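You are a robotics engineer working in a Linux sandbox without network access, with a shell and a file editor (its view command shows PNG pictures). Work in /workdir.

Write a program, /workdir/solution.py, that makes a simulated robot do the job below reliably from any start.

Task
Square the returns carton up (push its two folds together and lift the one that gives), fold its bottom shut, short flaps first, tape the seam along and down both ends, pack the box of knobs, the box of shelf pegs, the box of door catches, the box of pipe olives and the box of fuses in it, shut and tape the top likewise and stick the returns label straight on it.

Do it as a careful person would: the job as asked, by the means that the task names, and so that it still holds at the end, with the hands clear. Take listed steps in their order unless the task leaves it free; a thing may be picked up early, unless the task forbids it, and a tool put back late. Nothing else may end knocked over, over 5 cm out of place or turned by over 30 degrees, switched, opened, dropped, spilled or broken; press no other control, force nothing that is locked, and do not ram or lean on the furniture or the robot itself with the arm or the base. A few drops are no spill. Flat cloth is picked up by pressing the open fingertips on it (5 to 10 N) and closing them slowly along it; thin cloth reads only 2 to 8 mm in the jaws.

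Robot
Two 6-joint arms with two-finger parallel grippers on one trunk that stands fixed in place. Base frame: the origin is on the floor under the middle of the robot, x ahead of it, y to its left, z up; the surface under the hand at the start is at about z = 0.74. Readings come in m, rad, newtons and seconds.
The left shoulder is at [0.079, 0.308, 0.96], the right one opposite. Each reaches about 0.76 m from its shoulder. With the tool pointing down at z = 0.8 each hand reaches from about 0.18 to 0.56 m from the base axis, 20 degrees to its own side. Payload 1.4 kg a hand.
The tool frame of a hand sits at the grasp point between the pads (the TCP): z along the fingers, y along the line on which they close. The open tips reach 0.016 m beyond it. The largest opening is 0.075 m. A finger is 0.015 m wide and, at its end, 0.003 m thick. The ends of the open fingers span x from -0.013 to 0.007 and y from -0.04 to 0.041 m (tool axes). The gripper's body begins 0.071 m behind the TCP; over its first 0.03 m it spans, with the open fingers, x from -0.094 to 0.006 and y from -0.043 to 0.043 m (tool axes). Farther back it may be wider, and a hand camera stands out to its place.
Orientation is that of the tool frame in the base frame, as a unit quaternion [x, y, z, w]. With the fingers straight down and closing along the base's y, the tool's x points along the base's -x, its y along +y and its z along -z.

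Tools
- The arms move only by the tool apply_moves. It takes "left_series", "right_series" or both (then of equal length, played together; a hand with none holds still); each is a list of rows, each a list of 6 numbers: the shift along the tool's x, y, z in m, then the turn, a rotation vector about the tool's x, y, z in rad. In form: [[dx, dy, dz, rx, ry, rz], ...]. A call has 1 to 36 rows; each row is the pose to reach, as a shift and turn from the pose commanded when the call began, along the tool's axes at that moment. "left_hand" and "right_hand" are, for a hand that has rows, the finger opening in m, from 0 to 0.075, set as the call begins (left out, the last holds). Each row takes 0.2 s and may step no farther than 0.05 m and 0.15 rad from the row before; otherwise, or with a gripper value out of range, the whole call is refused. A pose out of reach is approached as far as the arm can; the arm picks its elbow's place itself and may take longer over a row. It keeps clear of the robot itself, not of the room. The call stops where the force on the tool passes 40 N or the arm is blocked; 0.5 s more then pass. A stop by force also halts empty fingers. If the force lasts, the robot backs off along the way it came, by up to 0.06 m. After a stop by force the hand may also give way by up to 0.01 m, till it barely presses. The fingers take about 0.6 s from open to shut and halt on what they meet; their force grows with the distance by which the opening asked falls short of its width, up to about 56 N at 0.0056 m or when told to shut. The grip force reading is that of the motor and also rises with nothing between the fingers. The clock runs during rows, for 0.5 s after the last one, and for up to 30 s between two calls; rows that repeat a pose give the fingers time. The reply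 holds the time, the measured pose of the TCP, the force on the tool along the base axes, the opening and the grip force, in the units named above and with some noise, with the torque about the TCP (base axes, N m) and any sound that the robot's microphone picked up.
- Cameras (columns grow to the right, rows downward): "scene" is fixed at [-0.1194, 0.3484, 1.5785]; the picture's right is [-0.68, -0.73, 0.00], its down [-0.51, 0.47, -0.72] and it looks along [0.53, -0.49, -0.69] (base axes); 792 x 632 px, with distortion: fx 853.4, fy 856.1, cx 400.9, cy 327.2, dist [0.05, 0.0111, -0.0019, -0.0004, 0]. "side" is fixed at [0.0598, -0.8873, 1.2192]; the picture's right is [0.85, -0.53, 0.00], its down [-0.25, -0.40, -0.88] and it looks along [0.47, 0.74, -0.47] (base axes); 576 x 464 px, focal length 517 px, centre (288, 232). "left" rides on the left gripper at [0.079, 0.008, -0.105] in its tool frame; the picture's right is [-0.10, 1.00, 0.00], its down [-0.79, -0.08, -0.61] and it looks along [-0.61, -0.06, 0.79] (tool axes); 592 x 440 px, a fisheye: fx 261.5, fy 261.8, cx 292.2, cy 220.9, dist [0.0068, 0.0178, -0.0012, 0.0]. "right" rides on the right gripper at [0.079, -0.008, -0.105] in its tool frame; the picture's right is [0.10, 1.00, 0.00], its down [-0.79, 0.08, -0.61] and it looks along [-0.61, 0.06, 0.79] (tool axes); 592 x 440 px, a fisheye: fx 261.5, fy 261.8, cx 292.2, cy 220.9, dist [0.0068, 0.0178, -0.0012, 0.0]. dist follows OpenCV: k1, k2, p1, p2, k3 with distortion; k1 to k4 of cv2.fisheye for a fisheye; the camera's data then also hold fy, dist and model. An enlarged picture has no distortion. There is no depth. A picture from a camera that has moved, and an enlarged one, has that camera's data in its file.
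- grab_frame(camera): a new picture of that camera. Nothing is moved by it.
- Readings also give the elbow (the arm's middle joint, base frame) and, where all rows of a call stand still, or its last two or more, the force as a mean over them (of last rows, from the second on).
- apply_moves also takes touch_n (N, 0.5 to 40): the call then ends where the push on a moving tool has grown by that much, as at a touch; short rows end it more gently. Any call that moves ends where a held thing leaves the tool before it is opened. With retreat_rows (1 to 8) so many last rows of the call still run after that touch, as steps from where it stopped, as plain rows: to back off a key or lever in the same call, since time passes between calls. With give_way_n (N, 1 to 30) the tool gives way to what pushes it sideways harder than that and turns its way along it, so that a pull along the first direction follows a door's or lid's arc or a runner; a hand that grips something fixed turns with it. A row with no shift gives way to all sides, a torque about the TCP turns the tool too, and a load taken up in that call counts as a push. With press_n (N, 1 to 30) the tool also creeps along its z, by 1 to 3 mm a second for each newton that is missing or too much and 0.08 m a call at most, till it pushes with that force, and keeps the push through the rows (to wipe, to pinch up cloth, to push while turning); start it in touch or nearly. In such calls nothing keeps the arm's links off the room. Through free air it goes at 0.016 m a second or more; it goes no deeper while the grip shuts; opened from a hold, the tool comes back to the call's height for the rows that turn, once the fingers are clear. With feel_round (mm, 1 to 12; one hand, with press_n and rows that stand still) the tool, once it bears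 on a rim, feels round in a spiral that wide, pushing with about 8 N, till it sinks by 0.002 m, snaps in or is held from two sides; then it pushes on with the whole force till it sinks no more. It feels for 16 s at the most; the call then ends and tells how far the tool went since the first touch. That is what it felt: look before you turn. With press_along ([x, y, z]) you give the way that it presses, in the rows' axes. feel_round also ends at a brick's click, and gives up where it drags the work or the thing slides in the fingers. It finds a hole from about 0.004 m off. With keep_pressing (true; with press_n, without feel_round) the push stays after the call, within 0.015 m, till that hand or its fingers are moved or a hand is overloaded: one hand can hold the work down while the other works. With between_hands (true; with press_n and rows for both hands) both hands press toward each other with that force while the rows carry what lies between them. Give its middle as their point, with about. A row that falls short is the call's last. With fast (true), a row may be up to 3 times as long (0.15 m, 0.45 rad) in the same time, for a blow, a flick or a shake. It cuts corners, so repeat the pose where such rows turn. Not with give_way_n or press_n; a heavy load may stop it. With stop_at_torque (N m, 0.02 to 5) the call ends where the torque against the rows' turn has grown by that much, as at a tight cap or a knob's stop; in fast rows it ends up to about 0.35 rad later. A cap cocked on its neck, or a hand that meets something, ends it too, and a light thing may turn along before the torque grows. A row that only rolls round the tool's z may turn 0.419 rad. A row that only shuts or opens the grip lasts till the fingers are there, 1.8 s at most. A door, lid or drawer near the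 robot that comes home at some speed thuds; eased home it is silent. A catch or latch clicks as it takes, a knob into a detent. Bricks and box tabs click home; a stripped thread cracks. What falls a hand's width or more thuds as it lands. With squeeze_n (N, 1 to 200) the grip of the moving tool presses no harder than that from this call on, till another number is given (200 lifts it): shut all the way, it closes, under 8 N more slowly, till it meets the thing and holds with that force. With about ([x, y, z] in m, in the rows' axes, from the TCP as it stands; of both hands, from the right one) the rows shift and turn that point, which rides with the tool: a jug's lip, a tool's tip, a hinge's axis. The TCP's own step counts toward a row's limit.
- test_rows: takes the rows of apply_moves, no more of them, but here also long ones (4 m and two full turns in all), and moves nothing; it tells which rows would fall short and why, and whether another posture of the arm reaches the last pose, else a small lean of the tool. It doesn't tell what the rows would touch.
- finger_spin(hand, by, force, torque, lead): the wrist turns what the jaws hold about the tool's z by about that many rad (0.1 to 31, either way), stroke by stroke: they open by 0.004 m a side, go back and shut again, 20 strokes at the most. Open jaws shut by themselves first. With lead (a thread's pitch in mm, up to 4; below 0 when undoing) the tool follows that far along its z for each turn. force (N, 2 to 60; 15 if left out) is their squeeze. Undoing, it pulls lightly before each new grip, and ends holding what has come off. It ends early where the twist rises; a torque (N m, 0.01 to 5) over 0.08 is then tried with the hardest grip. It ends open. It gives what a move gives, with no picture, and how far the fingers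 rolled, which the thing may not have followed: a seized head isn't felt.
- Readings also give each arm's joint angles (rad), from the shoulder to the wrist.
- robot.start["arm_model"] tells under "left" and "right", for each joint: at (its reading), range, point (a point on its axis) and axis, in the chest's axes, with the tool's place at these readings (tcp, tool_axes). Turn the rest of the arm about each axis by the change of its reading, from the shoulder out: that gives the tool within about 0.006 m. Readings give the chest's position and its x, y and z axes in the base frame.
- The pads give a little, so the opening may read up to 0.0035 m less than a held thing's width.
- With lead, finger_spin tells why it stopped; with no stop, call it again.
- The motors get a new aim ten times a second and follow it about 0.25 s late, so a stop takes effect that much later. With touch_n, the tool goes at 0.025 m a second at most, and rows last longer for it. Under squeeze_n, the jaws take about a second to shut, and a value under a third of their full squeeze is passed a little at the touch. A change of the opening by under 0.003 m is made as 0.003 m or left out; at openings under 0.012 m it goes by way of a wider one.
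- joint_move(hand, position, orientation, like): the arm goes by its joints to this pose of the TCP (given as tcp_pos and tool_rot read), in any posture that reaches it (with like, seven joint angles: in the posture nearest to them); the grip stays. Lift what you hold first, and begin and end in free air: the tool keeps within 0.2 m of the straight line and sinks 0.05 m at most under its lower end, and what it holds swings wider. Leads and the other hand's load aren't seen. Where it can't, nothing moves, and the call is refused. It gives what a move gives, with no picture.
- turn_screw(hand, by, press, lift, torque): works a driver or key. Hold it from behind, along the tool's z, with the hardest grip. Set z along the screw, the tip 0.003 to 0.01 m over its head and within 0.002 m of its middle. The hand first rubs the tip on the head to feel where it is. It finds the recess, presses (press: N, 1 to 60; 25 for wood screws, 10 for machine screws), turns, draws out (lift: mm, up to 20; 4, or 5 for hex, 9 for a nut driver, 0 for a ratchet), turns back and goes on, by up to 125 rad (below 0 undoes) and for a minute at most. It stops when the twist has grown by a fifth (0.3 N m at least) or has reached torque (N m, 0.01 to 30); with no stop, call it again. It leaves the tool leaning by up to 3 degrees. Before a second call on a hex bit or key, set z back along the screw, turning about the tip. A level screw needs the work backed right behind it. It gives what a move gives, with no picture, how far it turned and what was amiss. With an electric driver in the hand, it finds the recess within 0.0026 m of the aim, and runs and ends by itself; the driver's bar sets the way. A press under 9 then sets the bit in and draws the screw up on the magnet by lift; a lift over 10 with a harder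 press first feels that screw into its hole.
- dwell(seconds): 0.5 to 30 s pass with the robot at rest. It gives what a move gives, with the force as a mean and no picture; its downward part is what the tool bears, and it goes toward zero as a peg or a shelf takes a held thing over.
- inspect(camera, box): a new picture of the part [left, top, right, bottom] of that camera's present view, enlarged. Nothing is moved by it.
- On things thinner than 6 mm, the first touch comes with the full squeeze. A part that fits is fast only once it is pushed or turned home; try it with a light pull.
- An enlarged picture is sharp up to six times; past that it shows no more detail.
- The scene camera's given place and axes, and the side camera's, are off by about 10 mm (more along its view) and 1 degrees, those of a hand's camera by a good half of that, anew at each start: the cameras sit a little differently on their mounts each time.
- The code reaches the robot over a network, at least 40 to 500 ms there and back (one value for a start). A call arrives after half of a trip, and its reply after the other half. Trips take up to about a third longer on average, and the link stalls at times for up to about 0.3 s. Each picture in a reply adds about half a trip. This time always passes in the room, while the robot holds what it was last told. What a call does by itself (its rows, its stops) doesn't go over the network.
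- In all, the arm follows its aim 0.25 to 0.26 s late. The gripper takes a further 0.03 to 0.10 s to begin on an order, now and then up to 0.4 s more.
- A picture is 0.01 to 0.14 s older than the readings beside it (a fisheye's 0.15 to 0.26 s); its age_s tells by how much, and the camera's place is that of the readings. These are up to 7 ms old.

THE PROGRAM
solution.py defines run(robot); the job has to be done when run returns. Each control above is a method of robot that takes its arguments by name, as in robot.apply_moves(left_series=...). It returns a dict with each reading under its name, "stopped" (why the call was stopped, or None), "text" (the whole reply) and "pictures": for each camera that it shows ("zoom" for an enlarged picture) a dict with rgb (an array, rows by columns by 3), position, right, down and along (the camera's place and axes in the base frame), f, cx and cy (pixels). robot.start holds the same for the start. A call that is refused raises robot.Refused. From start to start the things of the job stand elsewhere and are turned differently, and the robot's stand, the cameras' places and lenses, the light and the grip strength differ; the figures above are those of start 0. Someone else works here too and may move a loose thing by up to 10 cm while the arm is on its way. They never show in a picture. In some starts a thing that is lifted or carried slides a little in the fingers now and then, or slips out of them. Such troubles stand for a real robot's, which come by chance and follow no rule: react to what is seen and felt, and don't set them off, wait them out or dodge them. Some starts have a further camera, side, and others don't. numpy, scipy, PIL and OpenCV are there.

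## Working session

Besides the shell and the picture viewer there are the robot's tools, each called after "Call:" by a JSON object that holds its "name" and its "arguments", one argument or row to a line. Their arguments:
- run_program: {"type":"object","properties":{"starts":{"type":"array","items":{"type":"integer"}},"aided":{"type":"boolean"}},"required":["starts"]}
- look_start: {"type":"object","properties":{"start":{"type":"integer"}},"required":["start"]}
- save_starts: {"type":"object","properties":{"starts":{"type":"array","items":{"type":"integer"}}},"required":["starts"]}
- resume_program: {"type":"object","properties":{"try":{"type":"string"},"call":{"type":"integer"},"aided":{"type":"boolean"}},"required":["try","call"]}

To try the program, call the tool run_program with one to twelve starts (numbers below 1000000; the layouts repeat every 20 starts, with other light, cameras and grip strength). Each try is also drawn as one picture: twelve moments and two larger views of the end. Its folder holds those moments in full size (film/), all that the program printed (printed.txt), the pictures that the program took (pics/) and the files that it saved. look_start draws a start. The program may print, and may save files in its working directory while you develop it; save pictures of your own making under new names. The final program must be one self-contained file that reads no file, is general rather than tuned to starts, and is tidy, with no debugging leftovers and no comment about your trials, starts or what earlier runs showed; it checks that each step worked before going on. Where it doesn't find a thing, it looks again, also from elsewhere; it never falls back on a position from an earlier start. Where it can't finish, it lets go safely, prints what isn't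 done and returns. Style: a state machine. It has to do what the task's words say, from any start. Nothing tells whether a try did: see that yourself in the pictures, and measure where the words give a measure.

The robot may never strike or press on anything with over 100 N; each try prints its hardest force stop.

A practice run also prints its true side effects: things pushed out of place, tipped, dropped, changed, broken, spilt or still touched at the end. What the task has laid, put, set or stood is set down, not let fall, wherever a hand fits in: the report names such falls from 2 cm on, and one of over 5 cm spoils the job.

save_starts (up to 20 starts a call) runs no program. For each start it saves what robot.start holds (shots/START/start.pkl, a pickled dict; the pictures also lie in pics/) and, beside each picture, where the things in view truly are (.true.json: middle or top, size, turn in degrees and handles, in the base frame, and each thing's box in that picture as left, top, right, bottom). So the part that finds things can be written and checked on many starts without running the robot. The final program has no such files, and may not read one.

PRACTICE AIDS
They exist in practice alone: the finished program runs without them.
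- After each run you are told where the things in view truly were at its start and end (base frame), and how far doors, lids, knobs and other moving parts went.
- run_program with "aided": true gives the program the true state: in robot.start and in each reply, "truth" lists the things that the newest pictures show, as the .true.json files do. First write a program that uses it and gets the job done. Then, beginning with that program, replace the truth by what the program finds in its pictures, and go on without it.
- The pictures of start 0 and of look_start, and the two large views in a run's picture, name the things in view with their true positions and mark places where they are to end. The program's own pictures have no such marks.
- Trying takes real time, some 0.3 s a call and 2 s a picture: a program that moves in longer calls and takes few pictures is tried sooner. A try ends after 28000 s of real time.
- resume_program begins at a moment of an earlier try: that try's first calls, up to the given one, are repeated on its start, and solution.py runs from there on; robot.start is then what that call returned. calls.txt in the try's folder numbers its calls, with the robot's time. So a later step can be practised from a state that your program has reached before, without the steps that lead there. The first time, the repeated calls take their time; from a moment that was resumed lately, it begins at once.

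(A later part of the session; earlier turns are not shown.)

Call:
{"name": "run_program", "arguments": {
  "starts": [460,461,462,463,464,465,466,467,468,469,472,473]
}}

```text
start 460: the program ran to its end; ended at 1081 s after 947 calls; force stops 0; side effects: none; picture: runs/094_start460/film.png
truly, at the start (base frame, m): returns carton middle [0.429, -0.235, 0.742], turned -83.0 degrees; box of knobs middle [0.407, -0.046, 0.758], turned 76.0 degrees; returns carton inside top [0.385, -0.24, 0.828], turned -83.0 degrees; box of shelf pegs middle [0.35, 0.102, 0.755], turned 19.0 degrees; box of door catches middle [0.514, 0.089, 0.757], turned -113.0 degrees; box of pipe olives middle [0.516, -0.035, 0.756], turned -37.0 degrees; box of fuses middle [0.399, 0.252, 0.754], turned -30.0 degrees; returns label middle [0.654, 0.06, 0.815], turned -97.0 degrees; returns carton left bottom flap middle [0.335, -0.211, 0.749], turned to 0.0 degrees (shut 90.0, open 0.0); returns carton front bottom flap middle [0.336, -0.246, 0.742], turned to 0.0 degrees (shut 90.0, open 0.0); returns carton left wall middle [0.425, -0.2, 0.749], turned to 2.0 degrees (shut 90.0, open 0.0); returns carton back bottom flap middle [0.357, -0.415, 0.752], turned to 0.0 degrees (shut 90.0, open 0.0); returns carton left top flap middle [0.514, -0.189, 0.749], turned to 0.0 degrees (shut 90.0, open 0.0); returns carton front top flap middle [0.522, -0.223, 0.742], turned to 0.0 degrees (shut 90.0, open 0.0); returns carton back wall middle [0.45, -0.403, 0.752], turned to 178.0 degrees (shut 90.0, open 0.0); returns carton right bottom flap middle [0.365, -0.449, 0.745], turned to -0.0 degrees (shut 90.0, open 0.0)
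truly, at the end (base frame, m): returns carton middle [0.54, -0.095, 0.792], turned -48.0 degrees; box of knobs middle [0.511, -0.117, 0.765], turned 132.0 degrees; box of shelf pegs middle [0.473, -0.154, 0.76], turned -48.0 degrees; box of fuses middle [0.44, -0.186, 0.795], turned 132.0 degrees; returns label middle [0.506, -0.12, 0.845], turned -137.0 degrees; returns carton back top flap middle [0.443, -0.183, 0.843], turned to 90.3 degrees (shut 90.0, open 0.0); returns carton front top flap middle [0.507, -0.124, 0.843], turned to 90.3 degrees (shut 90.0, open 0.0); returns carton right top flap middle [0.528, -0.213, 0.834], turned to 96.6 degrees (shut 90.0, open 0.0); returns carton left top flap middle [0.423, -0.095, 0.838], turned to 90.9 degrees (shut 90.0, open 0.0); returns carton left wall middle [0.394, -0.063, 0.792], turned to 89.7 degrees (shut 90.0, open 0.0); returns carton back wall middle [0.411, -0.212, 0.792], turned to 90.3 degrees (shut 90.0, open 0.0); returns carton right wall middle [0.556, -0.244, 0.792], turned to 89.7 degrees (shut 90.0, open 0.0); returns carton back bottom flap middle [0.443, -0.183, 0.742], turned to 90.0 degrees (shut 90.0, open 0.0); returns carton left bottom flap middle [0.423, -0.095, 0.745], turned to 89.7 degrees (shut 90.0, open 0.0); returns carton right bottom flap middle [0.528, -0.212, 0.745], turned to 89.7 degrees (shut 90.0, open 0.0); returns carton front bottom flap middle [0.507, -0.124, 0.742], turned to 90.0 degrees (shut 90.0, open 0.0)
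truly, parts that move: returns carton left bottom flap turns from 90 (shut) to 0 (open) degrees: 0 at the start, -0.1 to 150 on the way, 89.7 at the end; returns carton front bottom flap turns from 90 (shut) to 0 (open) degrees: 0 at the start, -3.6 to 90.3 on the way, 90 at the end; returns carton left wall turns from 90 (shut) to 0 (open) degrees: 2 at the start, 2 to 135 on the way, 89.7 at the end; returns carton back bottom flap turns from 90 (shut) to 0 (open) degrees: 0 at the start, -4.2 to 90.3 on the way, 90 at the end; returns carton left top flap turns from 90 (shut) to 0 (open) degrees: 0 at the start, -0.1 to 140.5 on the way, 90.9 at the end; returns carton front top flap turns from 90 (shut) to 0 (open) degrees: 0 at the start, -0.7 to 90.4 on the way, 90.3 at the end; returns carton back wall turns from 90 (shut) to 0 (open) degrees: 178 at the start, 45 to 178 on the way, 90.3 at the end; returns carton right bottom flap turns from 90 (shut) to 0 (open) degrees: -0 at the start, -0.7 to 144.4 on the way, 89.7 at the end
The carton is packed, taped and labelled.

start 461: the program ran to its end; ended at 1221 s after 1101 calls; force stops 0; side effects: none; picture: runs/094_start461/film.png
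truly, at the start (base frame, m): returns carton middle [0.477, -0.344, 0.742], turned -82.0 degrees; box of knobs middle [0.54, -0.133, 0.758], turned 134.0 degrees; returns carton inside top [0.433, -0.35, 0.828], turned -82.0 degrees; box of shelf pegs middle [0.439, 0.0, 0.755], turned -163.0 degrees; box of door catches middle [0.485, 0.133, 0.757], turned -170.0 degrees; box of pipe olives middle [0.576, -0.022, 0.756], turned -120.0 degrees; box of fuses middle [0.682, -0.095, 0.754], turned -15.0 degrees; returns label middle [0.672, 0.044, 0.815], turned -76.0 degrees; returns carton left bottom flap middle [0.383, -0.321, 0.749], turned to 0.0 degrees (shut 90.0, open 0.0); returns carton front bottom flap middle [0.384, -0.357, 0.742], turned to 0.0 degrees (shut 90.0, open 0.0); returns carton left wall middle [0.472, -0.309, 0.749], turned to 2.0 degrees (shut 90.0, open 0.0); returns carton left top flap middle [0.561, -0.297, 0.749], turned to 0.0 degrees (shut 90.0, open 0.0); returns carton back bottom flap middle [0.407, -0.525, 0.752], turned to 0.0 degrees (shut 90.0, open 0.0); returns carton front top flap middle [0.57, -0.331, 0.742], turned to 0.0 degrees (shut 90.0, open 0.0); returns carton back wall middle [0.5, -0.512, 0.752], turned to 178.0 degrees (shut 90.0, open 0.0); returns carton right bottom flap middle [0.415, -0.559, 0.745], turned to -0.0 degrees (shut 90.0, open 0.0)
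truly, at the end (base frame, m): returns carton middle [0.534, -0.077, 0.792], turned -52.0 degrees; returns label middle [0.501, -0.098, 0.845], turned -140.0 degrees; returns carton back top flap middle [0.432, -0.159, 0.843], turned to 90.4 degrees (shut 90.0, open 0.0); returns carton right top flap middle [0.514, -0.194, 0.836], turned to 94.1 degrees (shut 90.0, open 0.0); returns carton front top flap middle [0.5, -0.104, 0.843], turned to 90.4 degrees (shut 90.0, open 0.0); returns carton back wall middle [0.398, -0.185, 0.792], turned to 90.6 degrees (shut 90.0, open 0.0); returns carton left top flap middle [0.418, -0.069, 0.837], turned to 92.3 degrees (shut 90.0, open 0.0); returns carton right wall middle [0.54, -0.228, 0.792], turned to 89.4 degrees (shut 90.0, open 0.0); returns carton back bottom flap middle [0.432, -0.159, 0.742], turned to 90.0 degrees (shut 90.0, open 0.0); returns carton left wall middle [0.391, -0.035, 0.792], turned to 89.4 degrees (shut 90.0, open 0.0); label feeder middle [0.697, 0.051, 0.777], turned -76.0 degrees
truly, parts that move: returns carton left bottom flap turns from 90 (shut) to 0 (open) degrees: 0 at the start, -0.1 to 149.2 on the way, 89.7 at the end; returns carton front bottom flap turns from 90 (shut) to 0 (open) degrees: 0 at the start, -3.8 to 90.3 on the way, 90 at the end; returns carton left wall turns from 90 (shut) to 0 (open) degrees: 2 at the start, 2 to 135 on the way, 89.4 at the end; returns carton left top flap turns from 90 (shut) to 0 (open) degrees: 0 at the start, -0.5 to 151.9 on the way, 92.3 at the end; returns carton back bottom flap turns from 90 (shut) to 0 (open) degrees: 0 at the start, -2.3 to 90.3 on the way, 90 at the end; returns carton front top flap turns from 90 (shut) to 0 (open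) degrees: 0 at the start, -0.8 to 90.4 on the way, 90.4 at the end; returns carton back wall turns from 90 (shut) to 0 (open) degrees: 178 at the start, 45 to 178 on the way, 90.6 at the end; returns carton right bottom flap turns from 90 (shut) to 0 (open) degrees: -0 at the start, -0 to 151.6 on the way, 89.7 at the end
While trying to tape the top: stopped in row 1 (right hand): the held thing left the tool.
The carton is packed, taped and labelled.

start 462: the program ran to its end; ended at 1153 s after 1046 calls; force stops 0; side effects: none; picture: runs/094_start462/film.png
truly, at the start (base frame, m): returns carton middle [0.492, -0.187, 0.742], turned -71.0 degrees; box of knobs middle [0.366, -0.014, 0.758], turned 0.0 degrees; returns carton inside top [0.45, -0.201, 0.828], turned -71.0 degrees; box of shelf pegs middle [0.457, 0.068, 0.755], turned -19.0 degrees; box of door catches middle [0.416, 0.155, 0.757], turned 171.0 degrees; box of pipe olives middle [0.362, 0.07, 0.756], turned -69.0 degrees; box of fuses middle [0.649, -0.008, 0.754], turned 135.0 degrees; returns label middle [0.606, 0.123, 0.815], turned -64.0 degrees; returns carton left bottom flap middle [0.396, -0.182, 0.749], turned to 0.0 degrees (shut 90.0, open 0.0); returns carton front bottom flap middle [0.403, -0.217, 0.742], turned to 0.0 degrees (shut 90.0, open 0.0); returns carton left wall middle [0.481, -0.153, 0.749], turned to 2.0 degrees (shut 90.0, open 0.0); returns carton back bottom flap middle [0.457, -0.378, 0.752], turned to 0.0 degrees (shut 90.0, open 0.0); returns carton right bottom flap middle [0.472, -0.41, 0.745], turned to -0.0 degrees (shut 90.0, open 0.0); returns carton back wall middle [0.546, -0.348, 0.752], turned to 178.0 degrees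 (shut 90.0, open 0.0); returns carton left top flap middle [0.566, -0.125, 0.749], turned to 0.0 degrees (shut 90.0, open 0.0); returns carton right wall middle [0.558, -0.381, 0.745], turned to 2.0 degrees (shut 90.0, open 0.0)
truly, at the end (base frame, m): returns carton middle [0.541, -0.105, 0.792], turned -51.0 degrees; box of knobs middle [0.512, -0.126, 0.765], turned -50.0 degrees; box of shelf pegs middle [0.476, -0.159, 0.76], turned -54.0 degrees; box of door catches middle [0.431, -0.197, 0.764], turned 128.0 degrees; box of pipe olives middle [0.509, -0.135, 0.799], turned -50.0 degrees; box of fuses middle [0.438, -0.19, 0.795], turned -50.0 degrees; returns label middle [0.513, -0.131, 0.845], turned -142.0 degrees; returns carton back top flap middle [0.441, -0.189, 0.843], turned to 90.3 degrees (shut 90.0, open 0.0); returns carton right top flap middle [0.524, -0.222, 0.838], turned to 91.0 degrees (shut 90.0, open 0.0); returns carton front top flap middle [0.508, -0.132, 0.843], turned to 90.3 degrees (shut 90.0, open 0.0); returns carton left top flap middle [0.425, -0.1, 0.839], turned to 90.4 degrees (shut 90.0, open 0.0); returns carton back wall middle [0.408, -0.216, 0.792], turned to 90.6 degrees (shut 90.0, open 0.0); returns carton right wall middle [0.552, -0.255, 0.792], turned to 89.4 degrees (shut 90.0, open 0.0); returns carton back bottom flap middle [0.441, -0.189, 0.742], turned to 90.0 degrees (shut 90.0, open 0.0); returns carton left wall middle [0.397, -0.067, 0.792], turned to 89.4 degrees (shut 90.0, open 0.0); returns carton right bottom flap middle [0.524, -0.222, 0.745], turned to 89.7 degrees (shut 90.0, open 0.0)
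truly, parts that move: returns carton left bottom flap turns from 90 (shut) to 0 (open) degrees: 0 at the start, -0.2 to 153.4 on the way, 89.7 at the end; returns carton front bottom flap turns from 90 (shut) to 0 (open) degrees: 0 at the start, -4.8 to 90.4 on the way, 90 at the end; returns carton left wall turns from 90 (shut) to 0 (open) degrees: 2 at the start, 2 to 135 on the way, 89.4 at the end; returns carton back bottom flap turns from 90 (shut) to 0 (open) degrees: 0 at the start, -3.6 to 90.3 on the way, 90 at the end; returns carton right bottom flap turns from 90 (shut) to 0 (open) degrees: -0 at the start, -1.2 to 150.9 on the way, 89.7 at the end; returns carton back wall turns from 90 (shut) to 0 (open) degrees: 178 at the start, 45 to 178 on the way, 90.6 at the end; returns carton left top flap turns from 90 (shut) to 0 (open) degrees: 0 at the start, 0 to 145.1 on the way, 90.4 at the end; returns carton right wall turns from 90 (shut) to 0 (open) degrees: 2 at the start, 2 to 135 on the way, 89.4 at the end
While trying to tape the bottom: stopped in row 4 (right hand): the held thing left the tool.
The carton is packed, taped and labelled.

start 463: the program ran to its end; ended at 1240 s after 1041 calls; force stops 0; side effects: none; picture: runs/094_start463/film.png
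truly, at the start (base frame, m): returns carton middle [0.408, -0.199, 0.742], turned -70.0 degrees; box of knobs middle [0.345, 0.019, 0.758], turned 7.0 degrees; returns carton inside top [0.367, -0.214, 0.828], turned -70.0 degrees; box of shelf pegs middle [0.455, 0.074, 0.755], turned 13.0 degrees; box of door catches middle [0.402, 0.175, 0.757], turned -140.0 degrees; box of pipe olives middle [0.479, 0.0, 0.756], turned 5.0 degrees; box of fuses middle [0.591, -0.034, 0.754], turned -157.0 degrees; returns label middle [0.589, 0.101, 0.815], turned -53.0 degrees; returns carton left bottom flap middle [0.312, -0.197, 0.749], turned to 0.0 degrees (shut 90.0, open 0.0); returns carton front bottom flap middle [0.32, -0.231, 0.742], turned to 0.0 degrees (shut 90.0, open 0.0); returns carton left wall middle [0.396, -0.166, 0.749], turned to 2.0 degrees (shut 90.0, open 0.0); returns carton back bottom flap middle [0.379, -0.391, 0.752], turned to 0.0 degrees (shut 90.0, open 0.0); returns carton back wall middle [0.467, -0.358, 0.752], turned to 178.0 degrees (shut 90.0, open 0.0); returns carton left top flap middle [0.481, -0.135, 0.749], turned to 0.0 degrees (shut 90.0, open 0.0); returns carton right bottom flap middle [0.395, -0.422, 0.745], turned to -0.0 degrees (shut 90.0, open 0.0); returns carton front top flap middle [0.497, -0.166, 0.742], turned to 0.0 degrees (shut 90.0, open 0.0)
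truly, at the end (base frame, m): returns carton middle [0.528, -0.1, 0.792], turned -51.0 degrees; box of knobs middle [0.498, -0.122, 0.765], turned -51.0 degrees; box of shelf pegs middle [0.46, -0.155, 0.758], turned 128.0 degrees; box of door catches middle [0.417, -0.189, 0.764], turned 129.0 degrees; box of pipe olives middle [0.494, -0.128, 0.799], turned -51.0 degrees; returns label middle [0.499, -0.121, 0.845], turned -140.0 degrees; returns carton back top flap middle [0.427, -0.182, 0.843], turned to 90.3 degrees (shut 90.0, open 0.0); returns carton right top flap middle [0.509, -0.216, 0.838], turned to 91.2 degrees (shut 90.0, open 0.0); returns carton front top flap middle [0.494, -0.127, 0.843], turned to 90.3 degrees (shut 90.0, open 0.0); returns carton back wall middle [0.393, -0.209, 0.792], turned to 90.4 degrees (shut 90.0, open 0.0); returns carton left top flap middle [0.411, -0.093, 0.838], turned to 91.9 degrees (shut 90.0, open 0.0); returns carton right wall middle [0.536, -0.25, 0.792], turned to 89.6 degrees (shut 90.0, open 0.0); returns carton back bottom flap middle [0.427, -0.182, 0.742], turned to 90.0 degrees (shut 90.0, open 0.0); returns carton right bottom flap middle [0.509, -0.216, 0.745], turned to 89.7 degrees (shut 90.0, open 0.0); returns carton left wall middle [0.384, -0.059, 0.792], turned to 89.6 degrees (shut 90.0, open 0.0); returns carton front bottom flap middle [0.494, -0.127, 0.742], turned to 90.0 degrees (shut 90.0, open 0.0)
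truly, parts that move: returns carton left bottom flap turns from 90 (shut) to 0 (open) degrees: 0 at the start, -0.4 to 148.8 on the way, 89.7 at the end; returns carton front bottom flap turns from 90 (shut) to 0 (open) degrees: 0 at the start, -3.5 to 90.3 on the way, 90 at the end; returns carton left wall turns from 90 (shut) to 0 (open) degrees: 2 at the start, 2 to 135 on the way, 89.6 at the end; returns carton back bottom flap turns from 90 (shut) to 0 (open) degrees: 0 at the start, -2.7 to 90.3 on the way, 90 at the end; returns carton back wall turns from 90 (shut) to 0 (open) degrees: 178 at the start, 45 to 178 on the way, 90.4 at the end; returns carton left top flap turns from 90 (shut) to 0 (open) degrees: 0 at the start, -0.1 to 152.7 on the way, 91.9 at the end; returns carton right bottom flap turns from 90 (shut) to 0 (open) degrees: -0 at the start, -0.7 to 150.7 on the way, 89.7 at the end; returns carton front top flap turns from 90 (shut) to 0 (open) degrees: 0 at the start, -1.1 to 90.4 on the way, 90.3 at the end
While trying to make room for the carton: stopped in row 3 (left hand): the held thing left the tool.
While trying to tape the bottom: stopped in row 11 (right hand): the held thing left the tool.
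The carton is packed, taped and labelled.

start 464: the program ran to its end; ended at 1392 s after 964 calls; force stops 0; side effects: none; picture: runs/094_start464/film.png
truly, at the start (base frame, m): returns carton middle [0.368, -0.28, 0.742], turned -73.0 degrees; box of knobs middle [0.381, -0.052, 0.758], turned -13.0 degrees; returns carton inside top [0.326, -0.292, 0.828], turned -73.0 degrees; box of shelf pegs middle [0.601, 0.164, 0.755], turned -20.0 degrees; box of door catches middle [0.299, 0.156, 0.757], turned 100.0 degrees; box of pipe olives middle [0.398, 0.032, 0.756], turned 162.0 degrees; box of fuses middle [0.561, -0.117, 0.754], turned -141.0 degrees; returns label middle [0.53, 0.055, 0.815], turned -90.0 degrees; returns carton left bottom flap middle [0.272, -0.272, 0.749], turned to 0.0 degrees (shut 90.0, open 0.0); returns carton left wall middle [0.358, -0.246, 0.749], turned to 2.0 degrees (shut 90.0, open 0.0); returns carton front bottom flap middle [0.278, -0.306, 0.742], turned to 0.0 degrees (shut 90.0, open 0.0); returns carton left top flap middle [0.444, -0.22, 0.749], turned to 0.0 degrees (shut 90.0, open 0.0); returns carton front top flap middle [0.458, -0.253, 0.742], turned to 0.0 degrees (shut 90.0, open 0.0); returns carton back bottom flap middle [0.327, -0.469, 0.752], turned to 0.0 degrees (shut 90.0, open 0.0); returns carton back wall middle [0.417, -0.442, 0.752], turned to 178.0 degrees (shut 90.0, open 0.0); returns carton right bottom flap middle [0.341, -0.502, 0.745], turned to -0.0 degrees (shut 90.0, open 0.0)
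truly, at the end (base frame, m): returns carton middle [0.531, -0.1, 0.792], turned -51.0 degrees; box of knobs middle [0.501, -0.122, 0.765], turned 129.0 degrees; box of shelf pegs middle [0.462, -0.158, 0.758], turned -51.0 degrees; box of door catches middle [0.419, -0.191, 0.764], turned -50.0 degrees; box of fuses middle [0.425, -0.183, 0.795], turned 129.0 degrees; returns label middle [0.502, -0.126, 0.845], turned -140.0 degrees; returns carton back top flap middle [0.43, -0.183, 0.843], turned to 90.4 degrees (shut 90.0, open 0.0); returns carton right top flap middle [0.513, -0.216, 0.836], turned to 94.3 degrees (shut 90.0, open 0.0); returns carton front top flap middle [0.497, -0.127, 0.843], turned to 90.4 degrees (shut 90.0, open 0.0); returns carton left top flap middle [0.414, -0.094, 0.837], turned to 93.4 degrees (shut 90.0, open 0.0); returns carton back wall middle [0.397, -0.21, 0.792], turned to 90.4 degrees (shut 90.0, open 0.0); returns carton right wall middle [0.541, -0.25, 0.792], turned to 89.6 degrees (shut 90.0, open 0.0); returns carton back bottom flap middle [0.43, -0.183, 0.742], turned to 90.0 degrees (shut 90.0, open 0.0); returns carton left wall middle [0.387, -0.061, 0.792], turned to 89.6 degrees (shut 90.0, open 0.0); returns carton right bottom flap middle [0.513, -0.216, 0.745], turned to 89.7 degrees (shut 90.0, open 0.0); returns carton front bottom flap middle [0.497, -0.127, 0.742], turned to 90.0 degrees (shut 90.0, open 0.0)
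truly, parts that move: returns carton left bottom flap turns from 90 (shut) to 0 (open) degrees: 0 at the start, -0.2 to 149.1 on the way, 89.7 at the end; returns carton left wall turns from 90 (shut) to 0 (open) degrees: 2 at the start, 2 to 135 on the way, 89.6 at the end; returns carton front bottom flap turns from 90 (shut) to 0 (open) degrees: 0 at the start, -3.2 to 90.3 on the way, 90 at the end; returns carton left top flap turns from 90 (shut) to 0 (open) degrees: 0 at the start, 0 to 152.6 on the way, 93.4 at the end; returns carton front top flap turns from 90 (shut) to 0 (open) degrees: 0 at the start, -0.9 to 90.5 on the way, 90.4 at the end; returns carton back bottom flap turns from 90 (shut) to 0 (open) degrees: 0 at the start, -2.3 to 90.3 on the way, 90 at the end; returns carton back wall turns from 90 (shut) to 0 (open) degrees: 178 at the start, 45 to 178 on the way, 90.4 at the end; returns carton right bottom flap turns from 90 (shut) to 0 (open) degrees: -0 at the start, -0.3 to 150.1 on the way, 89.7 at the end
While trying to square the carton up: stopped in row 18 (left hand): the arm was blocked (hand on something outside).
The carton is packed, taped and labelled.

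start 465: the program ran to its end; ended at 1289 s after 897 calls; force stops 0; side effects: none; picture: runs/094_start465/film.png
truly, at the start (base frame, m): returns carton middle [0.425, -0.195, 0.742], turned -90.0 degrees; box of knobs middle [0.269, 0.078, 0.758], turned -95.0 degrees; returns carton inside top [0.38, -0.195, 0.828], turned -90.0 degrees; box of shelf pegs middle [0.381, 0.075, 0.755], turned -163.0 degrees; box of door catches middle [0.388, 0.18, 0.757], turned 10.0 degrees; box of pipe olives middle [0.635, -0.014, 0.756], turned 130.0 degrees; box of fuses middle [0.55, -0.007, 0.754], turned 2.0 degrees; returns label middle [0.53, 0.105, 0.815], turned -90.0 degrees; returns carton left bottom flap middle [0.335, -0.16, 0.749], turned to 0.0 degrees (shut 90.0, open 0.0); returns carton front bottom flap middle [0.331, -0.195, 0.742], turned to 0.0 degrees (shut 90.0, open 0.0); returns carton left wall middle [0.425, -0.16, 0.749], turned to 2.0 degrees (shut 90.0, open 0.0); returns carton left top flap middle [0.515, -0.16, 0.749], turned to 0.0 degrees (shut 90.0, open 0.0); returns carton back bottom flap middle [0.331, -0.365, 0.752], turned to 0.0 degrees (shut 90.0, open 0.0); returns carton front top flap middle [0.519, -0.195, 0.742], turned to 0.0 degrees (shut 90.0, open 0.0); returns carton back wall middle [0.425, -0.365, 0.752], turned to 178.0 degrees (shut 90.0, open 0.0); returns carton right bottom flap middle [0.335, -0.4, 0.745], turned to -0.0 degrees (shut 90.0, open 0.0)
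truly, at the end (base frame, m): returns carton middle [0.54, -0.101, 0.792], turned -48.0 degrees; box of knobs middle [0.516, -0.123, 0.765], turned -49.0 degrees; returns carton inside top [0.475, -0.159, 0.748], turned -48.0 degrees; box of shelf pegs middle [0.474, -0.159, 0.76], turned 131.0 degrees; box of door catches middle [0.434, -0.197, 0.764], turned 132.0 degrees; box of pipe olives middle [0.509, -0.13, 0.799], turned -48.0 degrees; box of fuses middle [0.442, -0.192, 0.795], turned -48.0 degrees; returns label middle [0.508, -0.128, 0.845], turned -137.0 degrees; returns carton back top flap middle [0.443, -0.188, 0.843], turned to 90.3 degrees (shut 90.0, open 0.0); returns carton front top flap middle [0.508, -0.129, 0.843], turned to 90.3 degrees (shut 90.0, open 0.0); returns carton left top flap middle [0.423, -0.1, 0.838], turned to 92.0 degrees (shut 90.0, open 0.0); returns carton right top flap middle [0.528, -0.217, 0.839], turned to 90.8 degrees (shut 90.0, open 0.0); returns carton back wall middle [0.411, -0.217, 0.792], turned to 90.1 degrees (shut 90.0, open 0.0); returns carton left wall middle [0.394, -0.068, 0.792], turned to 89.9 degrees (shut 90.0, open 0.0); returns carton right wall middle [0.557, -0.249, 0.792], turned to 89.9 degrees (shut 90.0, open 0.0); returns carton back bottom flap middle [0.443, -0.188, 0.742], turned to 90.0 degrees (shut 90.0, open 0.0)
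truly, parts that move: returns carton left bottom flap turns from 90 (shut) to 0 (open) degrees: 0 at the start, -0.3 to 148.2 on the way, 89.7 at the end; returns carton front bottom flap turns from 90 (shut) to 0 (open) degrees: 0 at the start, -3.5 to 90.3 on the way, 90 at the end; returns carton left wall turns from 90 (shut) to 0 (open) degrees: 2 at the start, 2 to 135 on the way, 89.9 at the end; returns carton left top flap turns from 90 (shut) to 0 (open) degrees: 0 at the start, 0 to 152.7 on the way, 92 at the end; returns carton back bottom flap turns from 90 (shut) to 0 (open) degrees: 0 at the start, -3.8 to 90.3 on the way, 90 at the end; returns carton front top flap turns from 90 (shut) to 0 (open) degrees: 0 at the start, -1.2 to 90.4 on the way, 90.3 at the end; returns carton back wall turns from 90 (shut) to 0 (open) degrees: 178 at the start, 45 to 178 on the way, 90.1 at the end; returns carton right bottom flap turns from 90 (shut) to 0 (open) degrees: -0 at the start, -1 to 150.7 on the way, 89.7 at the end
While trying to make room for the carton: the left hand doesn't get down round the fuses.
The carton is packed, taped and labelled.

start 466: the program ran to its end; ended at 1467 s after 1067 calls; force stops 0; side effects: none; picture: runs/094_start466/film.png
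truly, at the start (base frame, m): returns carton middle [0.461, -0.215, 0.742], turned -65.0 degrees; box of knobs middle [0.468, 0.015, 0.758], turned 83.0 degrees; returns carton inside top [0.421, -0.234, 0.828], turned -65.0 degrees; box of shelf pegs middle [0.454, 0.145, 0.755], turned 133.0 degrees; box of door catches middle [0.374, 0.012, 0.757], turned -123.0 degrees; box of pipe olives middle [0.744, -0.113, 0.756], turned 114.0 degrees; box of fuses middle [0.617, -0.077, 0.754], turned -147.0 degrees; returns label middle [0.597, 0.097, 0.815], turned -79.0 degrees; returns carton left bottom flap middle [0.365, -0.221, 0.749], turned to 0.0 degrees (shut 90.0, open 0.0); returns carton front bottom flap middle [0.376, -0.255, 0.742], turned to 0.0 degrees (shut 90.0, open 0.0); returns carton left wall middle [0.446, -0.183, 0.749], turned to 2.0 degrees (shut 90.0, open 0.0); returns carton left top flap middle [0.527, -0.144, 0.749], turned to 0.0 degrees (shut 90.0, open 0.0); returns carton back bottom flap middle [0.449, -0.408, 0.752], turned to 0.0 degrees (shut 90.0, open 0.0); returns carton front top flap middle [0.546, -0.174, 0.742], turned to 0.0 degrees (shut 90.0, open 0.0); returns carton back wall middle [0.534, -0.368, 0.752], turned to 178.0 degrees (shut 90.0, open 0.0); returns carton right bottom flap middle [0.468, -0.438, 0.745], turned to -0.0 degrees (shut 90.0, open 0.0)
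truly, at the end (base frame, m): returns carton middle [0.536, -0.096, 0.792], turned -49.0 degrees; returns label middle [0.505, -0.121, 0.845], turned -140.0 degrees; returns carton back top flap middle [0.439, -0.184, 0.843], turned to 90.4 degrees (shut 90.0, open 0.0); returns carton right top flap middle [0.523, -0.213, 0.835], turned to 95.1 degrees (shut 90.0, open 0.0); returns carton front top flap middle [0.503, -0.125, 0.843], turned to 90.4 degrees (shut 90.0, open 0.0); returns carton left top flap middle [0.419, -0.095, 0.837], turned to 93.0 degrees (shut 90.0, open 0.0); returns carton back wall middle [0.407, -0.212, 0.792], turned to 90.5 degrees (shut 90.0, open 0.0); returns carton right wall middle [0.552, -0.246, 0.792], turned to 89.5 degrees (shut 90.0, open 0.0); returns carton back bottom flap middle [0.439, -0.184, 0.742], turned to 90.0 degrees (shut 90.0, open 0.0); returns carton left wall middle [0.39, -0.063, 0.792], turned to 89.5 degrees (shut 90.0, open 0.0); label feeder middle [0.623, 0.102, 0.777], turned -79.0 degrees
truly, parts that move: returns carton left bottom flap turns from 90 (shut) to 0 (open) degrees: 0 at the start, -0.1 to 150.4 on the way, 89.7 at the end; returns carton front bottom flap turns from 90 (shut) to 0 (open) degrees: 0 at the start, -3.4 to 90.3 on the way, 90 at the end; returns carton left wall turns from 90 (shut) to 0 (open) degrees: 2 at the start, 2 to 135 on the way, 89.5 at the end; returns carton left top flap turns from 90 (shut) to 0 (open) degrees: 0 at the start, 0 to 148.8 on the way, 93 at the end; returns carton back bottom flap turns from 90 (shut) to 0 (open) degrees: 0 at the start, -2.9 to 90.3 on the way, 90 at the end; returns carton front top flap turns from 90 (shut) to 0 (open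) degrees: 0 at the start, -0.6 to 90.5 on the way, 90.4 at the end; returns carton back wall turns from 90 (shut) to 0 (open) degrees: 178 at the start, 45 to 178 on the way, 90.5 at the end; returns carton right bottom flap turns from 90 (shut) to 0 (open) degrees: -0 at the start, -0.4 to 143.8 on the way, 89.7 at the end
While trying to tape the top: stopped in row 11 (right hand): the held thing left the tool.
While trying to tape the top: stopped in row 6 (right hand): the held thing left the tool.
The carton is packed, taped and labelled.

start 467: the program ran to its end; ended at 1128 s after 936 calls; force stops 0; side effects: none; picture: runs/094_start467/film.png
truly, at the start (base frame, m): returns carton middle [0.409, -0.207, 0.742], turned -64.0 degrees; box of knobs middle [0.349, 0.018, 0.758], turned 63.0 degrees; returns carton inside top [0.369, -0.227, 0.828], turned -64.0 degrees; box of shelf pegs middle [0.474, 0.02, 0.755], turned -82.0 degrees; box of door catches middle [0.501, 0.134, 0.757], turned 139.0 degrees; box of pipe olives middle [0.366, 0.197, 0.756], turned -174.0 degrees; box of fuses middle [0.621, -0.036, 0.754], turned -92.0 degrees; returns label middle [0.636, 0.101, 0.815], turned -70.0 degrees; returns carton left bottom flap middle [0.313, -0.215, 0.749], turned to 0.0 degrees (shut 90.0, open 0.0); returns carton front bottom flap middle [0.325, -0.248, 0.742], turned to 0.0 degrees (shut 90.0, open 0.0); returns carton left wall middle [0.394, -0.176, 0.749], turned to 2.0 degrees (shut 90.0, open 0.0); returns carton back bottom flap middle [0.398, -0.401, 0.752], turned to 0.0 degrees (shut 90.0, open 0.0); returns carton left top flap middle [0.475, -0.137, 0.749], turned to 0.0 degrees (shut 90.0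, open 0.0); returns carton back wall middle [0.482, -0.361, 0.752], turned to 178.0 degrees (shut 90.0, open 0.0); returns carton front top flap middle [0.494, -0.167, 0.742], turned to 0.0 degrees (shut 90.0, open 0.0); returns carton right bottom flap middle [0.416, -0.431, 0.745], turned to -0.0 degrees (shut 90.0, open 0.0)
truly, at the end (base frame, m): returns carton middle [0.537, -0.103, 0.792], turned -49.0 degrees; box of knobs middle [0.509, -0.124, 0.765], turned -49.0 degrees; returns carton inside top [0.471, -0.159, 0.748], turned -49.0 degrees; box of shelf pegs middle [0.468, -0.16, 0.76], turned 131.0 degrees; box of door catches middle [0.428, -0.196, 0.764], turned -48.0 degrees; box of pipe olives middle [0.506, -0.131, 0.799], turned 131.0 degrees; box of fuses middle [0.438, -0.191, 0.795], turned -49.0 degrees; returns label middle [0.507, -0.129, 0.845], turned -140.0 degrees; returns carton back top flap middle [0.44, -0.19, 0.843], turned to 90.3 degrees (shut 90.0, open 0.0); returns carton right top flap middle [0.523, -0.22, 0.837], turned to 92.5 degrees (shut 90.0, open 0.0); returns carton front top flap middle [0.504, -0.131, 0.843], turned to 90.3 degrees (shut 90.0, open 0.0); returns carton left top flap middle [0.421, -0.1, 0.839], turned to 90.6 degrees (shut 90.0, open 0.0); returns carton back wall middle [0.407, -0.218, 0.792], turned to 91.1 degrees (shut 90.0, open 0.0); returns carton right wall middle [0.552, -0.253, 0.792], turned to 88.9 degrees (shut 90.0, open 0.0); returns carton back bottom flap middle [0.44, -0.19, 0.742], turned to 90.0 degrees (shut 90.0, open 0.0); returns carton left wall middle [0.392, -0.068, 0.792], turned to 88.9 degrees (shut 90.0, open 0.0)
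truly, parts that move: returns carton left bottom flap turns from 90 (shut) to 0 (open) degrees: 0 at the start, 0 to 153.4 on the way, 89.7 at the end; returns carton front bottom flap turns from 90 (shut) to 0 (open) degrees: 0 at the start, -5.8 to 90.5 on the way, 90 at the end; returns carton left wall turns from 90 (shut) to 0 (open) degrees: 2 at the start, 2 to 135 on the way, 88.9 at the end; returns carton back bottom flap turns from 90 (shut) to 0 (open) degrees: 0 at the start, -4.5 to 90.6 on the way, 90 at the end; returns carton left top flap turns from 90 (shut) to 0 (open) degrees: 0 at the start, -0.3 to 147.1 on the way, 90.6 at the end; returns carton back wall turns from 90 (shut) to 0 (open) degrees: 178 at the start, 45 to 178 on the way, 91.1 at the end; returns carton front top flap turns from 90 (shut) to 0 (open) degrees: 0 at the start, -1.5 to 90.4 on the way, 90.3 at the end; returns carton right bottom flap turns from 90 (shut) to 0 (open) degrees: -0 at the start, -0.4 to 164.8 on the way, 89.7 at the end
The carton is packed, taped and labelled.

start 468: the program ran to its end; ended at 1074 s after 883 calls; force stops 0; side effects: none; picture: runs/094_start468/film.png
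truly, at the start (base frame, m): returns carton middle [0.531, -0.146, 0.742], turned -89.0 degrees; box of knobs middle [0.345, -0.139, 0.758], turned -49.0 degrees; returns carton inside top [0.486, -0.146, 0.828], turned -89.0 degrees; box of shelf pegs middle [0.346, 0.013, 0.755], turned -14.0 degrees; box of door catches middle [0.372, 0.133, 0.757], turned 95.0 degrees; box of pipe olives middle [0.453, 0.036, 0.756], turned -56.0 degrees; box of fuses middle [0.475, 0.164, 0.754], turned 127.0 degrees; returns label middle [0.621, 0.092, 0.815], turned -123.0 degrees; returns carton back bottom flap middle [0.439, -0.317, 0.752], turned to 0.0 degrees (shut 90.0, open 0.0); returns carton front bottom flap middle [0.437, -0.147, 0.742], turned to 0.0 degrees (shut 90.0, open 0.0); returns carton left bottom flap middle [0.441, -0.112, 0.749], turned to 0.0 degrees (shut 90.0, open 0.0); returns carton right bottom flap middle [0.443, -0.352, 0.745], turned to -0.0 degrees (shut 90.0, open 0.0); returns carton back wall middle [0.533, -0.316, 0.752], turned to 178.0 degrees (shut 90.0, open 0.0); returns carton left wall middle [0.531, -0.111, 0.749], turned to 2.0 degrees (shut 90.0, open 0.0); returns carton right wall middle [0.533, -0.351, 0.745], turned to 2.0 degrees (shut 90.0, open 0.0); returns carton back top flap middle [0.627, -0.315, 0.752], turned to 0.0 degrees (shut 90.0, open 0.0)
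truly, at the end (base frame, m): returns carton middle [0.525, -0.097, 0.792], turned -53.0 degrees; box of knobs middle [0.496, -0.119, 0.765], turned 126.0 degrees; returns carton inside top [0.455, -0.148, 0.748], turned -53.0 degrees; box of shelf pegs middle [0.457, -0.147, 0.76], turned 121.0 degrees; box of door catches middle [0.411, -0.179, 0.764], turned -54.0 degrees; box of pipe olives middle [0.491, -0.124, 0.799], turned 126.0 degrees; box of fuses middle [0.418, -0.177, 0.795], turned -54.0 degrees; returns label middle [0.421, -0.175, 0.845], turned -144.0 degrees; returns carton back top flap middle [0.421, -0.175, 0.843], turned to 90.4 degrees (shut 90.0, open 0.0); returns carton right top flap middle [0.502, -0.212, 0.837], turned to 92.9 degrees (shut 90.0, open 0.0); returns carton back wall middle [0.386, -0.201, 0.792], turned to 90.5 degrees (shut 90.0, open 0.0); returns carton front top flap middle [0.49, -0.122, 0.843], turned to 90.3 degrees (shut 90.0, open 0.0); returns carton left top flap middle [0.409, -0.086, 0.838], turned to 91.3 degrees (shut 90.0, open 0.0); returns carton left wall middle [0.383, -0.051, 0.792], turned to 89.5 degrees (shut 90.0, open 0.0); returns carton right wall middle [0.528, -0.247, 0.792], turned to 89.5 degrees (shut 90.0, open 0.0); returns carton back bottom flap middle [0.421, -0.175, 0.742], turned to 90.0 degrees (shut 90.0, open 0.0)
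truly, parts that move: returns carton back bottom flap turns from 90 (shut) to 0 (open) degrees: 0 at the start, -4.3 to 90.3 on the way, 90 at the end; returns carton front bottom flap turns from 90 (shut) to 0 (open) degrees: 0 at the start, -3.8 to 90.3 on the way, 90 at the end; returns carton left bottom flap turns from 90 (shut) to 0 (open) degrees: 0 at the start, 0 to 145.3 on the way, 89.7 at the end; returns carton right bottom flap turns from 90 (shut) to 0 (open) degrees: -0 at the start, -0.6 to 150.1 on the way, 89.7 at the end; returns carton back wall turns from 90 (shut) to 0 (open) degrees: 178 at the start, 45 to 178 on the way, 90.5 at the end; returns carton left wall turns from 90 (shut) to 0 (open) degrees: 2 at the start, 2 to 135 on the way, 89.5 at the end; returns carton right wall turns from 90 (shut) to 0 (open) degrees: 2 at the start, 2 to 135 on the way, 89.5 at the end; returns carton back top flap turns from 90 (shut) to 0 (open) degrees: 0 at the start, -1 to 90.4 on the way, 90.4 at the end
The carton is packed, taped and labelled.

start 469: the program ran to its end; ended at 1105 s after 996 calls; force stops 0; side effects: none; picture: runs/094_start469/film.png
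truly, at the start (base frame, m): returns carton middle [0.443, -0.173, 0.742], turned -94.0 degrees; box of knobs middle [0.452, 0.019, 0.758], turned 102.0 degrees; returns carton inside top [0.398, -0.17, 0.828], turned -94.0 degrees; box of shelf pegs middle [0.37, 0.151, 0.755], turned 1.0 degrees; box of door catches middle [0.395, 0.24, 0.757], turned 126.0 degrees; box of pipe olives middle [0.707, -0.035, 0.756], turned 94.0 degrees; box of fuses middle [0.623, 0.043, 0.754], turned -170.0 degrees; returns label middle [0.567, 0.215, 0.815], turned -95.0 degrees; returns carton left bottom flap middle [0.356, -0.132, 0.749], turned to 0.0 degrees (shut 90.0, open 0.0); returns carton front bottom flap middle [0.349, -0.166, 0.742], turned to 0.0 degrees (shut 90.0, open 0.0); returns carton left wall middle [0.445, -0.138, 0.749], turned to 2.0 degrees (shut 90.0, open 0.0); returns carton back bottom flap middle [0.337, -0.336, 0.752], turned to 0.0 degrees (shut 90.0, open 0.0); returns carton right bottom flap middle [0.338, -0.371, 0.745], turned to -0.0 degrees (shut 90.0, open 0.0); returns carton back wall middle [0.431, -0.343, 0.752], turned to 178.0 degrees (shut 90.0, open 0.0); returns carton left top flap middle [0.535, -0.145, 0.749], turned to 0.0 degrees (shut 90.0, open 0.0); returns carton front top flap middle [0.536, -0.18, 0.742], turned to 0.0 degrees (shut 90.0, open 0.0)
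truly, at the end (base frame, m): returns carton middle [0.538, -0.101, 0.792], turned -49.0 degrees; box of knobs middle [0.51, -0.125, 0.765], turned 131.0 degrees; returns carton inside top [0.473, -0.158, 0.748], turned -49.0 degrees; box of shelf pegs middle [0.472, -0.16, 0.758], turned 132.0 degrees; box of door catches middle [0.431, -0.199, 0.764], turned 132.0 degrees; box of pipe olives middle [0.507, -0.132, 0.799], turned -49.0 degrees; box of fuses middle [0.437, -0.19, 0.795], turned 131.0 degrees; returns label middle [0.505, -0.127, 0.845], turned -138.0 degrees; returns carton back top flap middle [0.44, -0.188, 0.843], turned to 90.4 degrees (shut 90.0, open 0.0); returns carton right top flap middle [0.525, -0.218, 0.836], turned to 93.9 degrees (shut 90.0, open 0.0); returns carton back wall middle [0.408, -0.216, 0.792], turned to 90.2 degrees (shut 90.0, open 0.0); returns carton front top flap middle [0.506, -0.13, 0.843], turned to 90.4 degrees (shut 90.0, open 0.0); returns carton left top flap middle [0.421, -0.099, 0.837], turned to 92.3 degrees (shut 90.0, open 0.0); returns carton right wall middle [0.553, -0.25, 0.792], turned to 89.8 degrees (shut 90.0, open 0.0); returns carton back bottom flap middle [0.44, -0.188, 0.742], turned to 90.0 degrees (shut 90.0, open 0.0); returns carton right bottom flap middle [0.525, -0.218, 0.745], turned to 89.7 degrees (shut 90.0, open 0.0)
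truly, parts that move: returns carton left bottom flap turns from 90 (shut) to 0 (open) degrees: 0 at the start, 0 to 147.6 on the way, 89.7 at the end; returns carton front bottom flap turns from 90 (shut) to 0 (open) degrees: 0 at the start, -5.4 to 90.3 on the way, 90 at the end; returns carton left wall turns from 90 (shut) to 0 (open) degrees: 2 at the start, 2 to 135 on the way, 89.8 at the end; returns carton back bottom flap turns from 90 (shut) to 0 (open) degrees: 0 at the start, -5.1 to 90.3 on the way, 90 at the end; returns carton right bottom flap turns from 90 (shut) to 0 (open) degrees: -0 at the start, -0.1 to 150.5 on the way, 89.7 at the end; returns carton back wall turns from 90 (shut) to 0 (open) degrees: 178 at the start, 45 to 178 on the way, 90.2 at the end; returns carton left top flap turns from 90 (shut) to 0 (open) degrees: 0 at the start, 0 to 140.7 on the way, 92.3 at the end; returns carton front top flap turns from 90 (shut) to 0 (open) degrees: 0 at the start, -0.8 to 90.5 on the way, 90.4 at the end
While trying to make room for the carton: the right hand doesn't get down round the pipe olives.
While trying to make room for the carton: the right hand doesn't get down round the pipe olives.
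The carton is packed, taped and labelled.

start 472: the program ran to its end; ended at 1039 s after 764 calls; force stops 0; side effects: none; picture: runs/094_start472/film.png
truly, at the start (base frame, m): returns carton middle [0.483, -0.29, 0.742], turned -94.0 degrees; box of knobs middle [0.518, -0.107, 0.758], turned 167.0 degrees; returns carton inside top [0.438, -0.287, 0.828], turned -94.0 degrees; box of shelf pegs middle [0.391, 0.078, 0.755], turned 121.0 degrees; box of door catches middle [0.533, -0.006, 0.757], turned -25.0 degrees; box of pipe olives middle [0.422, -0.017, 0.756], turned -57.0 degrees; box of fuses middle [0.711, -0.164, 0.754], turned -100.0 degrees; returns label middle [0.658, 0.033, 0.815], turned -68.0 degrees; returns carton front bottom flap middle [0.389, -0.284, 0.742], turned to 0.0 degrees (shut 90.0, open 0.0); returns carton left bottom flap middle [0.395, -0.249, 0.749], turned to 0.0 degrees (shut 90.0, open 0.0); returns carton back bottom flap middle [0.378, -0.453, 0.752], turned to 0.0 degrees (shut 90.0, open 0.0); returns carton right bottom flap middle [0.379, -0.489, 0.745], turned to -0.0 degrees (shut 90.0, open 0.0); returns carton left wall middle [0.485, -0.255, 0.749], turned to 2.0 degrees (shut 90.0, open 0.0); returns carton back wall middle [0.472, -0.459, 0.752], turned to 178.0 degrees (shut 90.0, open 0.0); returns carton right wall middle [0.469, -0.495, 0.745], turned to 2.0 degrees (shut 90.0, open 0.0); returns carton left top flap middle [0.575, -0.261, 0.749], turned to 0.0 degrees (shut 90.0, open 0.0)
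truly, at the end (base frame, m): returns carton middle [0.328, -0.23, 0.876], turned -46.0 degrees; box of knobs middle [0.541, 0.1, 0.758], turned -149.0 degrees; returns carton inside top [0.39, -0.169, 0.921], turned -46.0 degrees; box of shelf pegs middle [0.391, 0.078, 0.755], turned 121.0 degrees; box of door catches middle [0.462, 0.162, 0.757], turned 60.0 degrees; box of pipe olives middle [0.625, 0.182, 0.756], turned 1.0 degrees; box of fuses middle [0.679, -0.34, 0.754], turned -149.0 degrees; returns label middle [0.658, 0.033, 0.815], turned -68.0 degrees; returns carton front bottom flap middle [0.352, -0.206, 0.954], turned to 51.9 degrees (shut 90.0, open 0.0); returns carton right bottom flap middle [0.448, -0.227, 0.921], turned to 93.5 degrees (shut 90.0, open 0.0); returns carton right wall middle [0.477, -0.259, 0.876], turned to 87.7 degrees (shut 90.0, open 0.0); returns carton front top flap middle [0.329, -0.229, 0.783], turned to 2.2 degrees (shut 90.0, open 0.0); red tape gun middle [0.486, -0.666, 0.769], turned 18.0 degrees; returns carton right top flap middle [0.477, -0.259, 0.787], turned to 0.1 degrees (shut 90.0, open 0.0); returns carton left bottom flap middle [0.336, -0.116, 0.922], turned to 92.0 degrees (shut 90.0, open 0.0); returns carton back bottom flap middle [0.442, -0.128, 0.965], turned to 28.9 degrees (shut 90.0, open 0.0)
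truly, parts that move: returns carton front bottom flap turns from 90 (shut) to 0 (open) degrees: 0 at the start, -4.2 to 90.3 on the way, 51.9 at the end; returns carton left bottom flap turns from 90 (shut) to 0 (open) degrees: 0 at the start, 0 to 152.1 on the way, 92 at the end; returns carton back bottom flap turns from 90 (shut) to 0 (open) degrees: 0 at the start, -6 to 58.5 on the way, 28.9 at the end; returns carton right bottom flap turns from 90 (shut) to 0 (open) degrees: -0 at the start, -0.3 to 154.5 on the way, 93.5 at the end; returns carton left wall turns from 90 (shut) to 0 (open) degrees: 2 at the start, 2 to 135 on the way, 87.7 at the end; returns carton back wall turns from 90 (shut) to 0 (open) degrees: 178 at the start, 45 to 178 on the way, 92.3 at the end; returns carton right wall turns from 90 (shut) to 0 (open) degrees: 2 at the start, 2 to 135 on the way, 87.7 at the end; returns carton left top flap turns from 90 (shut) to 0 (open) degrees: 0 at the start, 0 to 0 on the way, -0 at the end
While trying to fold the bottom's long flaps: the long flaps don't stay folded.
While trying to fold the bottom's long flaps: the long flaps don't stay folded.
While trying to fold the bottom's long flaps: the long flaps don't stay folded.
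While trying to fold the bottom's long flaps: the long flaps don't stay folded.
While trying to fold the bottom's long flaps: the long flaps don't stay folded.
While trying to fold the bottom's long flaps: the long flaps don't stay folded.
While trying to tape the bottom: the left hand has slid off the seam.
While trying to fold the bottom's long flaps: the long flaps don't stay folded.
While trying to fold the bottom's long flaps: the long flaps don't stay folded.
Not done: fold the bottom's long flaps; tape the bottom; turn the carton over; pack the boxes; fold the top's short flaps; fold the top's long flaps; tape the top; put the tape gun back; peel the label off; lay it on the carton; press it on.

start 473: the program ran to its end; ended at 1278 s after 908 calls; force stops 1, the hardest at 40 N; side effects: none; picture: runs/094_start473/film.png
truly, at the start (base frame, m): returns carton middle [0.362, -0.171, 0.742], turned -79.0 degrees; box of knobs middle [0.525, 0.057, 0.758], turned -89.0 degrees; returns carton inside top [0.318, -0.18, 0.828], turned -79.0 degrees; box of shelf pegs middle [0.335, 0.051, 0.755], turned 55.0 degrees; box of door catches middle [0.417, 0.268, 0.757], turned 106.0 degrees; box of pipe olives middle [0.443, 0.054, 0.756], turned -95.0 degrees; box of fuses middle [0.616, 0.065, 0.754], turned -147.0 degrees; returns label middle [0.536, 0.209, 0.815], turned -112.0 degrees; returns carton left wall middle [0.355, -0.136, 0.749], turned to 2.0 degrees (shut 90.0, open 0.0); returns carton left bottom flap middle [0.267, -0.154, 0.749], turned to 0.0 degrees (shut 90.0, open 0.0); returns carton front bottom flap middle [0.27, -0.189, 0.742], turned to 0.0 degrees (shut 90.0, open 0.0); returns carton left top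 flap middle [0.443, -0.118, 0.749], turned to 0.0 degrees (shut 90.0, open 0.0); returns carton front top flap middle [0.454, -0.152, 0.742], turned to 0.0 degrees (shut 90.0, open 0.0); returns carton back wall middle [0.396, -0.337, 0.752], turned to 178.0 degrees (shut 90.0, open 0.0); returns carton back bottom flap middle [0.304, -0.356, 0.752], turned to 0.0 degrees (shut 90.0, open 0.0); returns carton back top flap middle [0.488, -0.319, 0.752], turned to 0.0 degrees (shut 90.0, open 0.0)
truly, at the end (base frame, m): returns carton middle [0.536, -0.11, 0.792], turned -52.0 degrees; box of knobs middle [0.512, -0.135, 0.765], turned 128.0 degrees; returns carton inside top [0.468, -0.163, 0.748], turned -52.0 degrees; box of shelf pegs middle [0.468, -0.164, 0.758], turned -51.0 degrees; box of door catches middle [0.426, -0.202, 0.764], turned -50.0 degrees; box of pipe olives middle [0.506, -0.144, 0.799], turned 129.0 degrees; box of fuses middle [0.431, -0.195, 0.795], turned 128.0 degrees; returns label middle [0.501, -0.134, 0.845], turned -141.0 degrees; returns carton back top flap middle [0.435, -0.193, 0.843], turned to 90.2 degrees (shut 90.0, open 0.0); returns carton right top flap middle [0.516, -0.228, 0.839], turned to 90.0 degrees (shut 90.0, open 0.0); returns carton front top flap middle [0.502, -0.137, 0.843], turned to 90.3 degrees (shut 90.0, open 0.0); returns carton back wall middle [0.401, -0.22, 0.792], turned to 91.3 degrees (shut 90.0, open 0.0); returns carton left top flap middle [0.421, -0.102, 0.839], turned to 90.0 degrees (shut 90.0, open 0.0); returns carton right wall middle [0.543, -0.261, 0.792], turned to 88.7 degrees (shut 90.0, open 0.0); returns carton back bottom flap middle [0.435, -0.193, 0.742], turned to 90.0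 degrees (shut 90.0, open 0.0); returns carton right bottom flap middle [0.516, -0.228, 0.745], turned to 89.7 degrees (shut 90.0, open 0.0)
truly, parts that move: returns carton left wall turns from 90 (shut) to 0 (open) degrees: 2 at the start, 2 to 135 on the way, 88.7 at the end; returns carton left bottom flap turns from 90 (shut) to 0 (open) degrees: 0 at the start, -0.4 to 142.1 on the way, 89.7 at the end; returns carton front bottom flap turns from 90 (shut) to 0 (open) degrees: 0 at the start, -6.4 to 90.3 on the way, 90 at the end; returns carton left top flap turns from 90 (shut) to 0 (open) degrees: 0 at the start, -0.1 to 149.3 on the way, 90 at the end; returns carton front top flap turns from 90 (shut) to 0 (open) degrees: 0 at the start, -1.5 to 90.3 on the way, 90.3 at the end; returns carton back wall turns from 90 (shut) to 0 (open) degrees: 178 at the start, 45 to 178 on the way, 91.3 at the end; returns carton back bottom flap turns from 90 (shut) to 0 (open) degrees: 0 at the start, -6.6 to 90.4 on the way, 90 at the end; returns carton back top flap turns from 90 (shut) to 0 (open) degrees: 0 at the start, -1.4 to 90.3 on the way, 90.2 at the end
While trying to make room for the carton: stopped in row 1 (right hand): the force on the tool passed its limit at 40 N (the readings are from after the stop).
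The carton is packed, taped and labelled.
```

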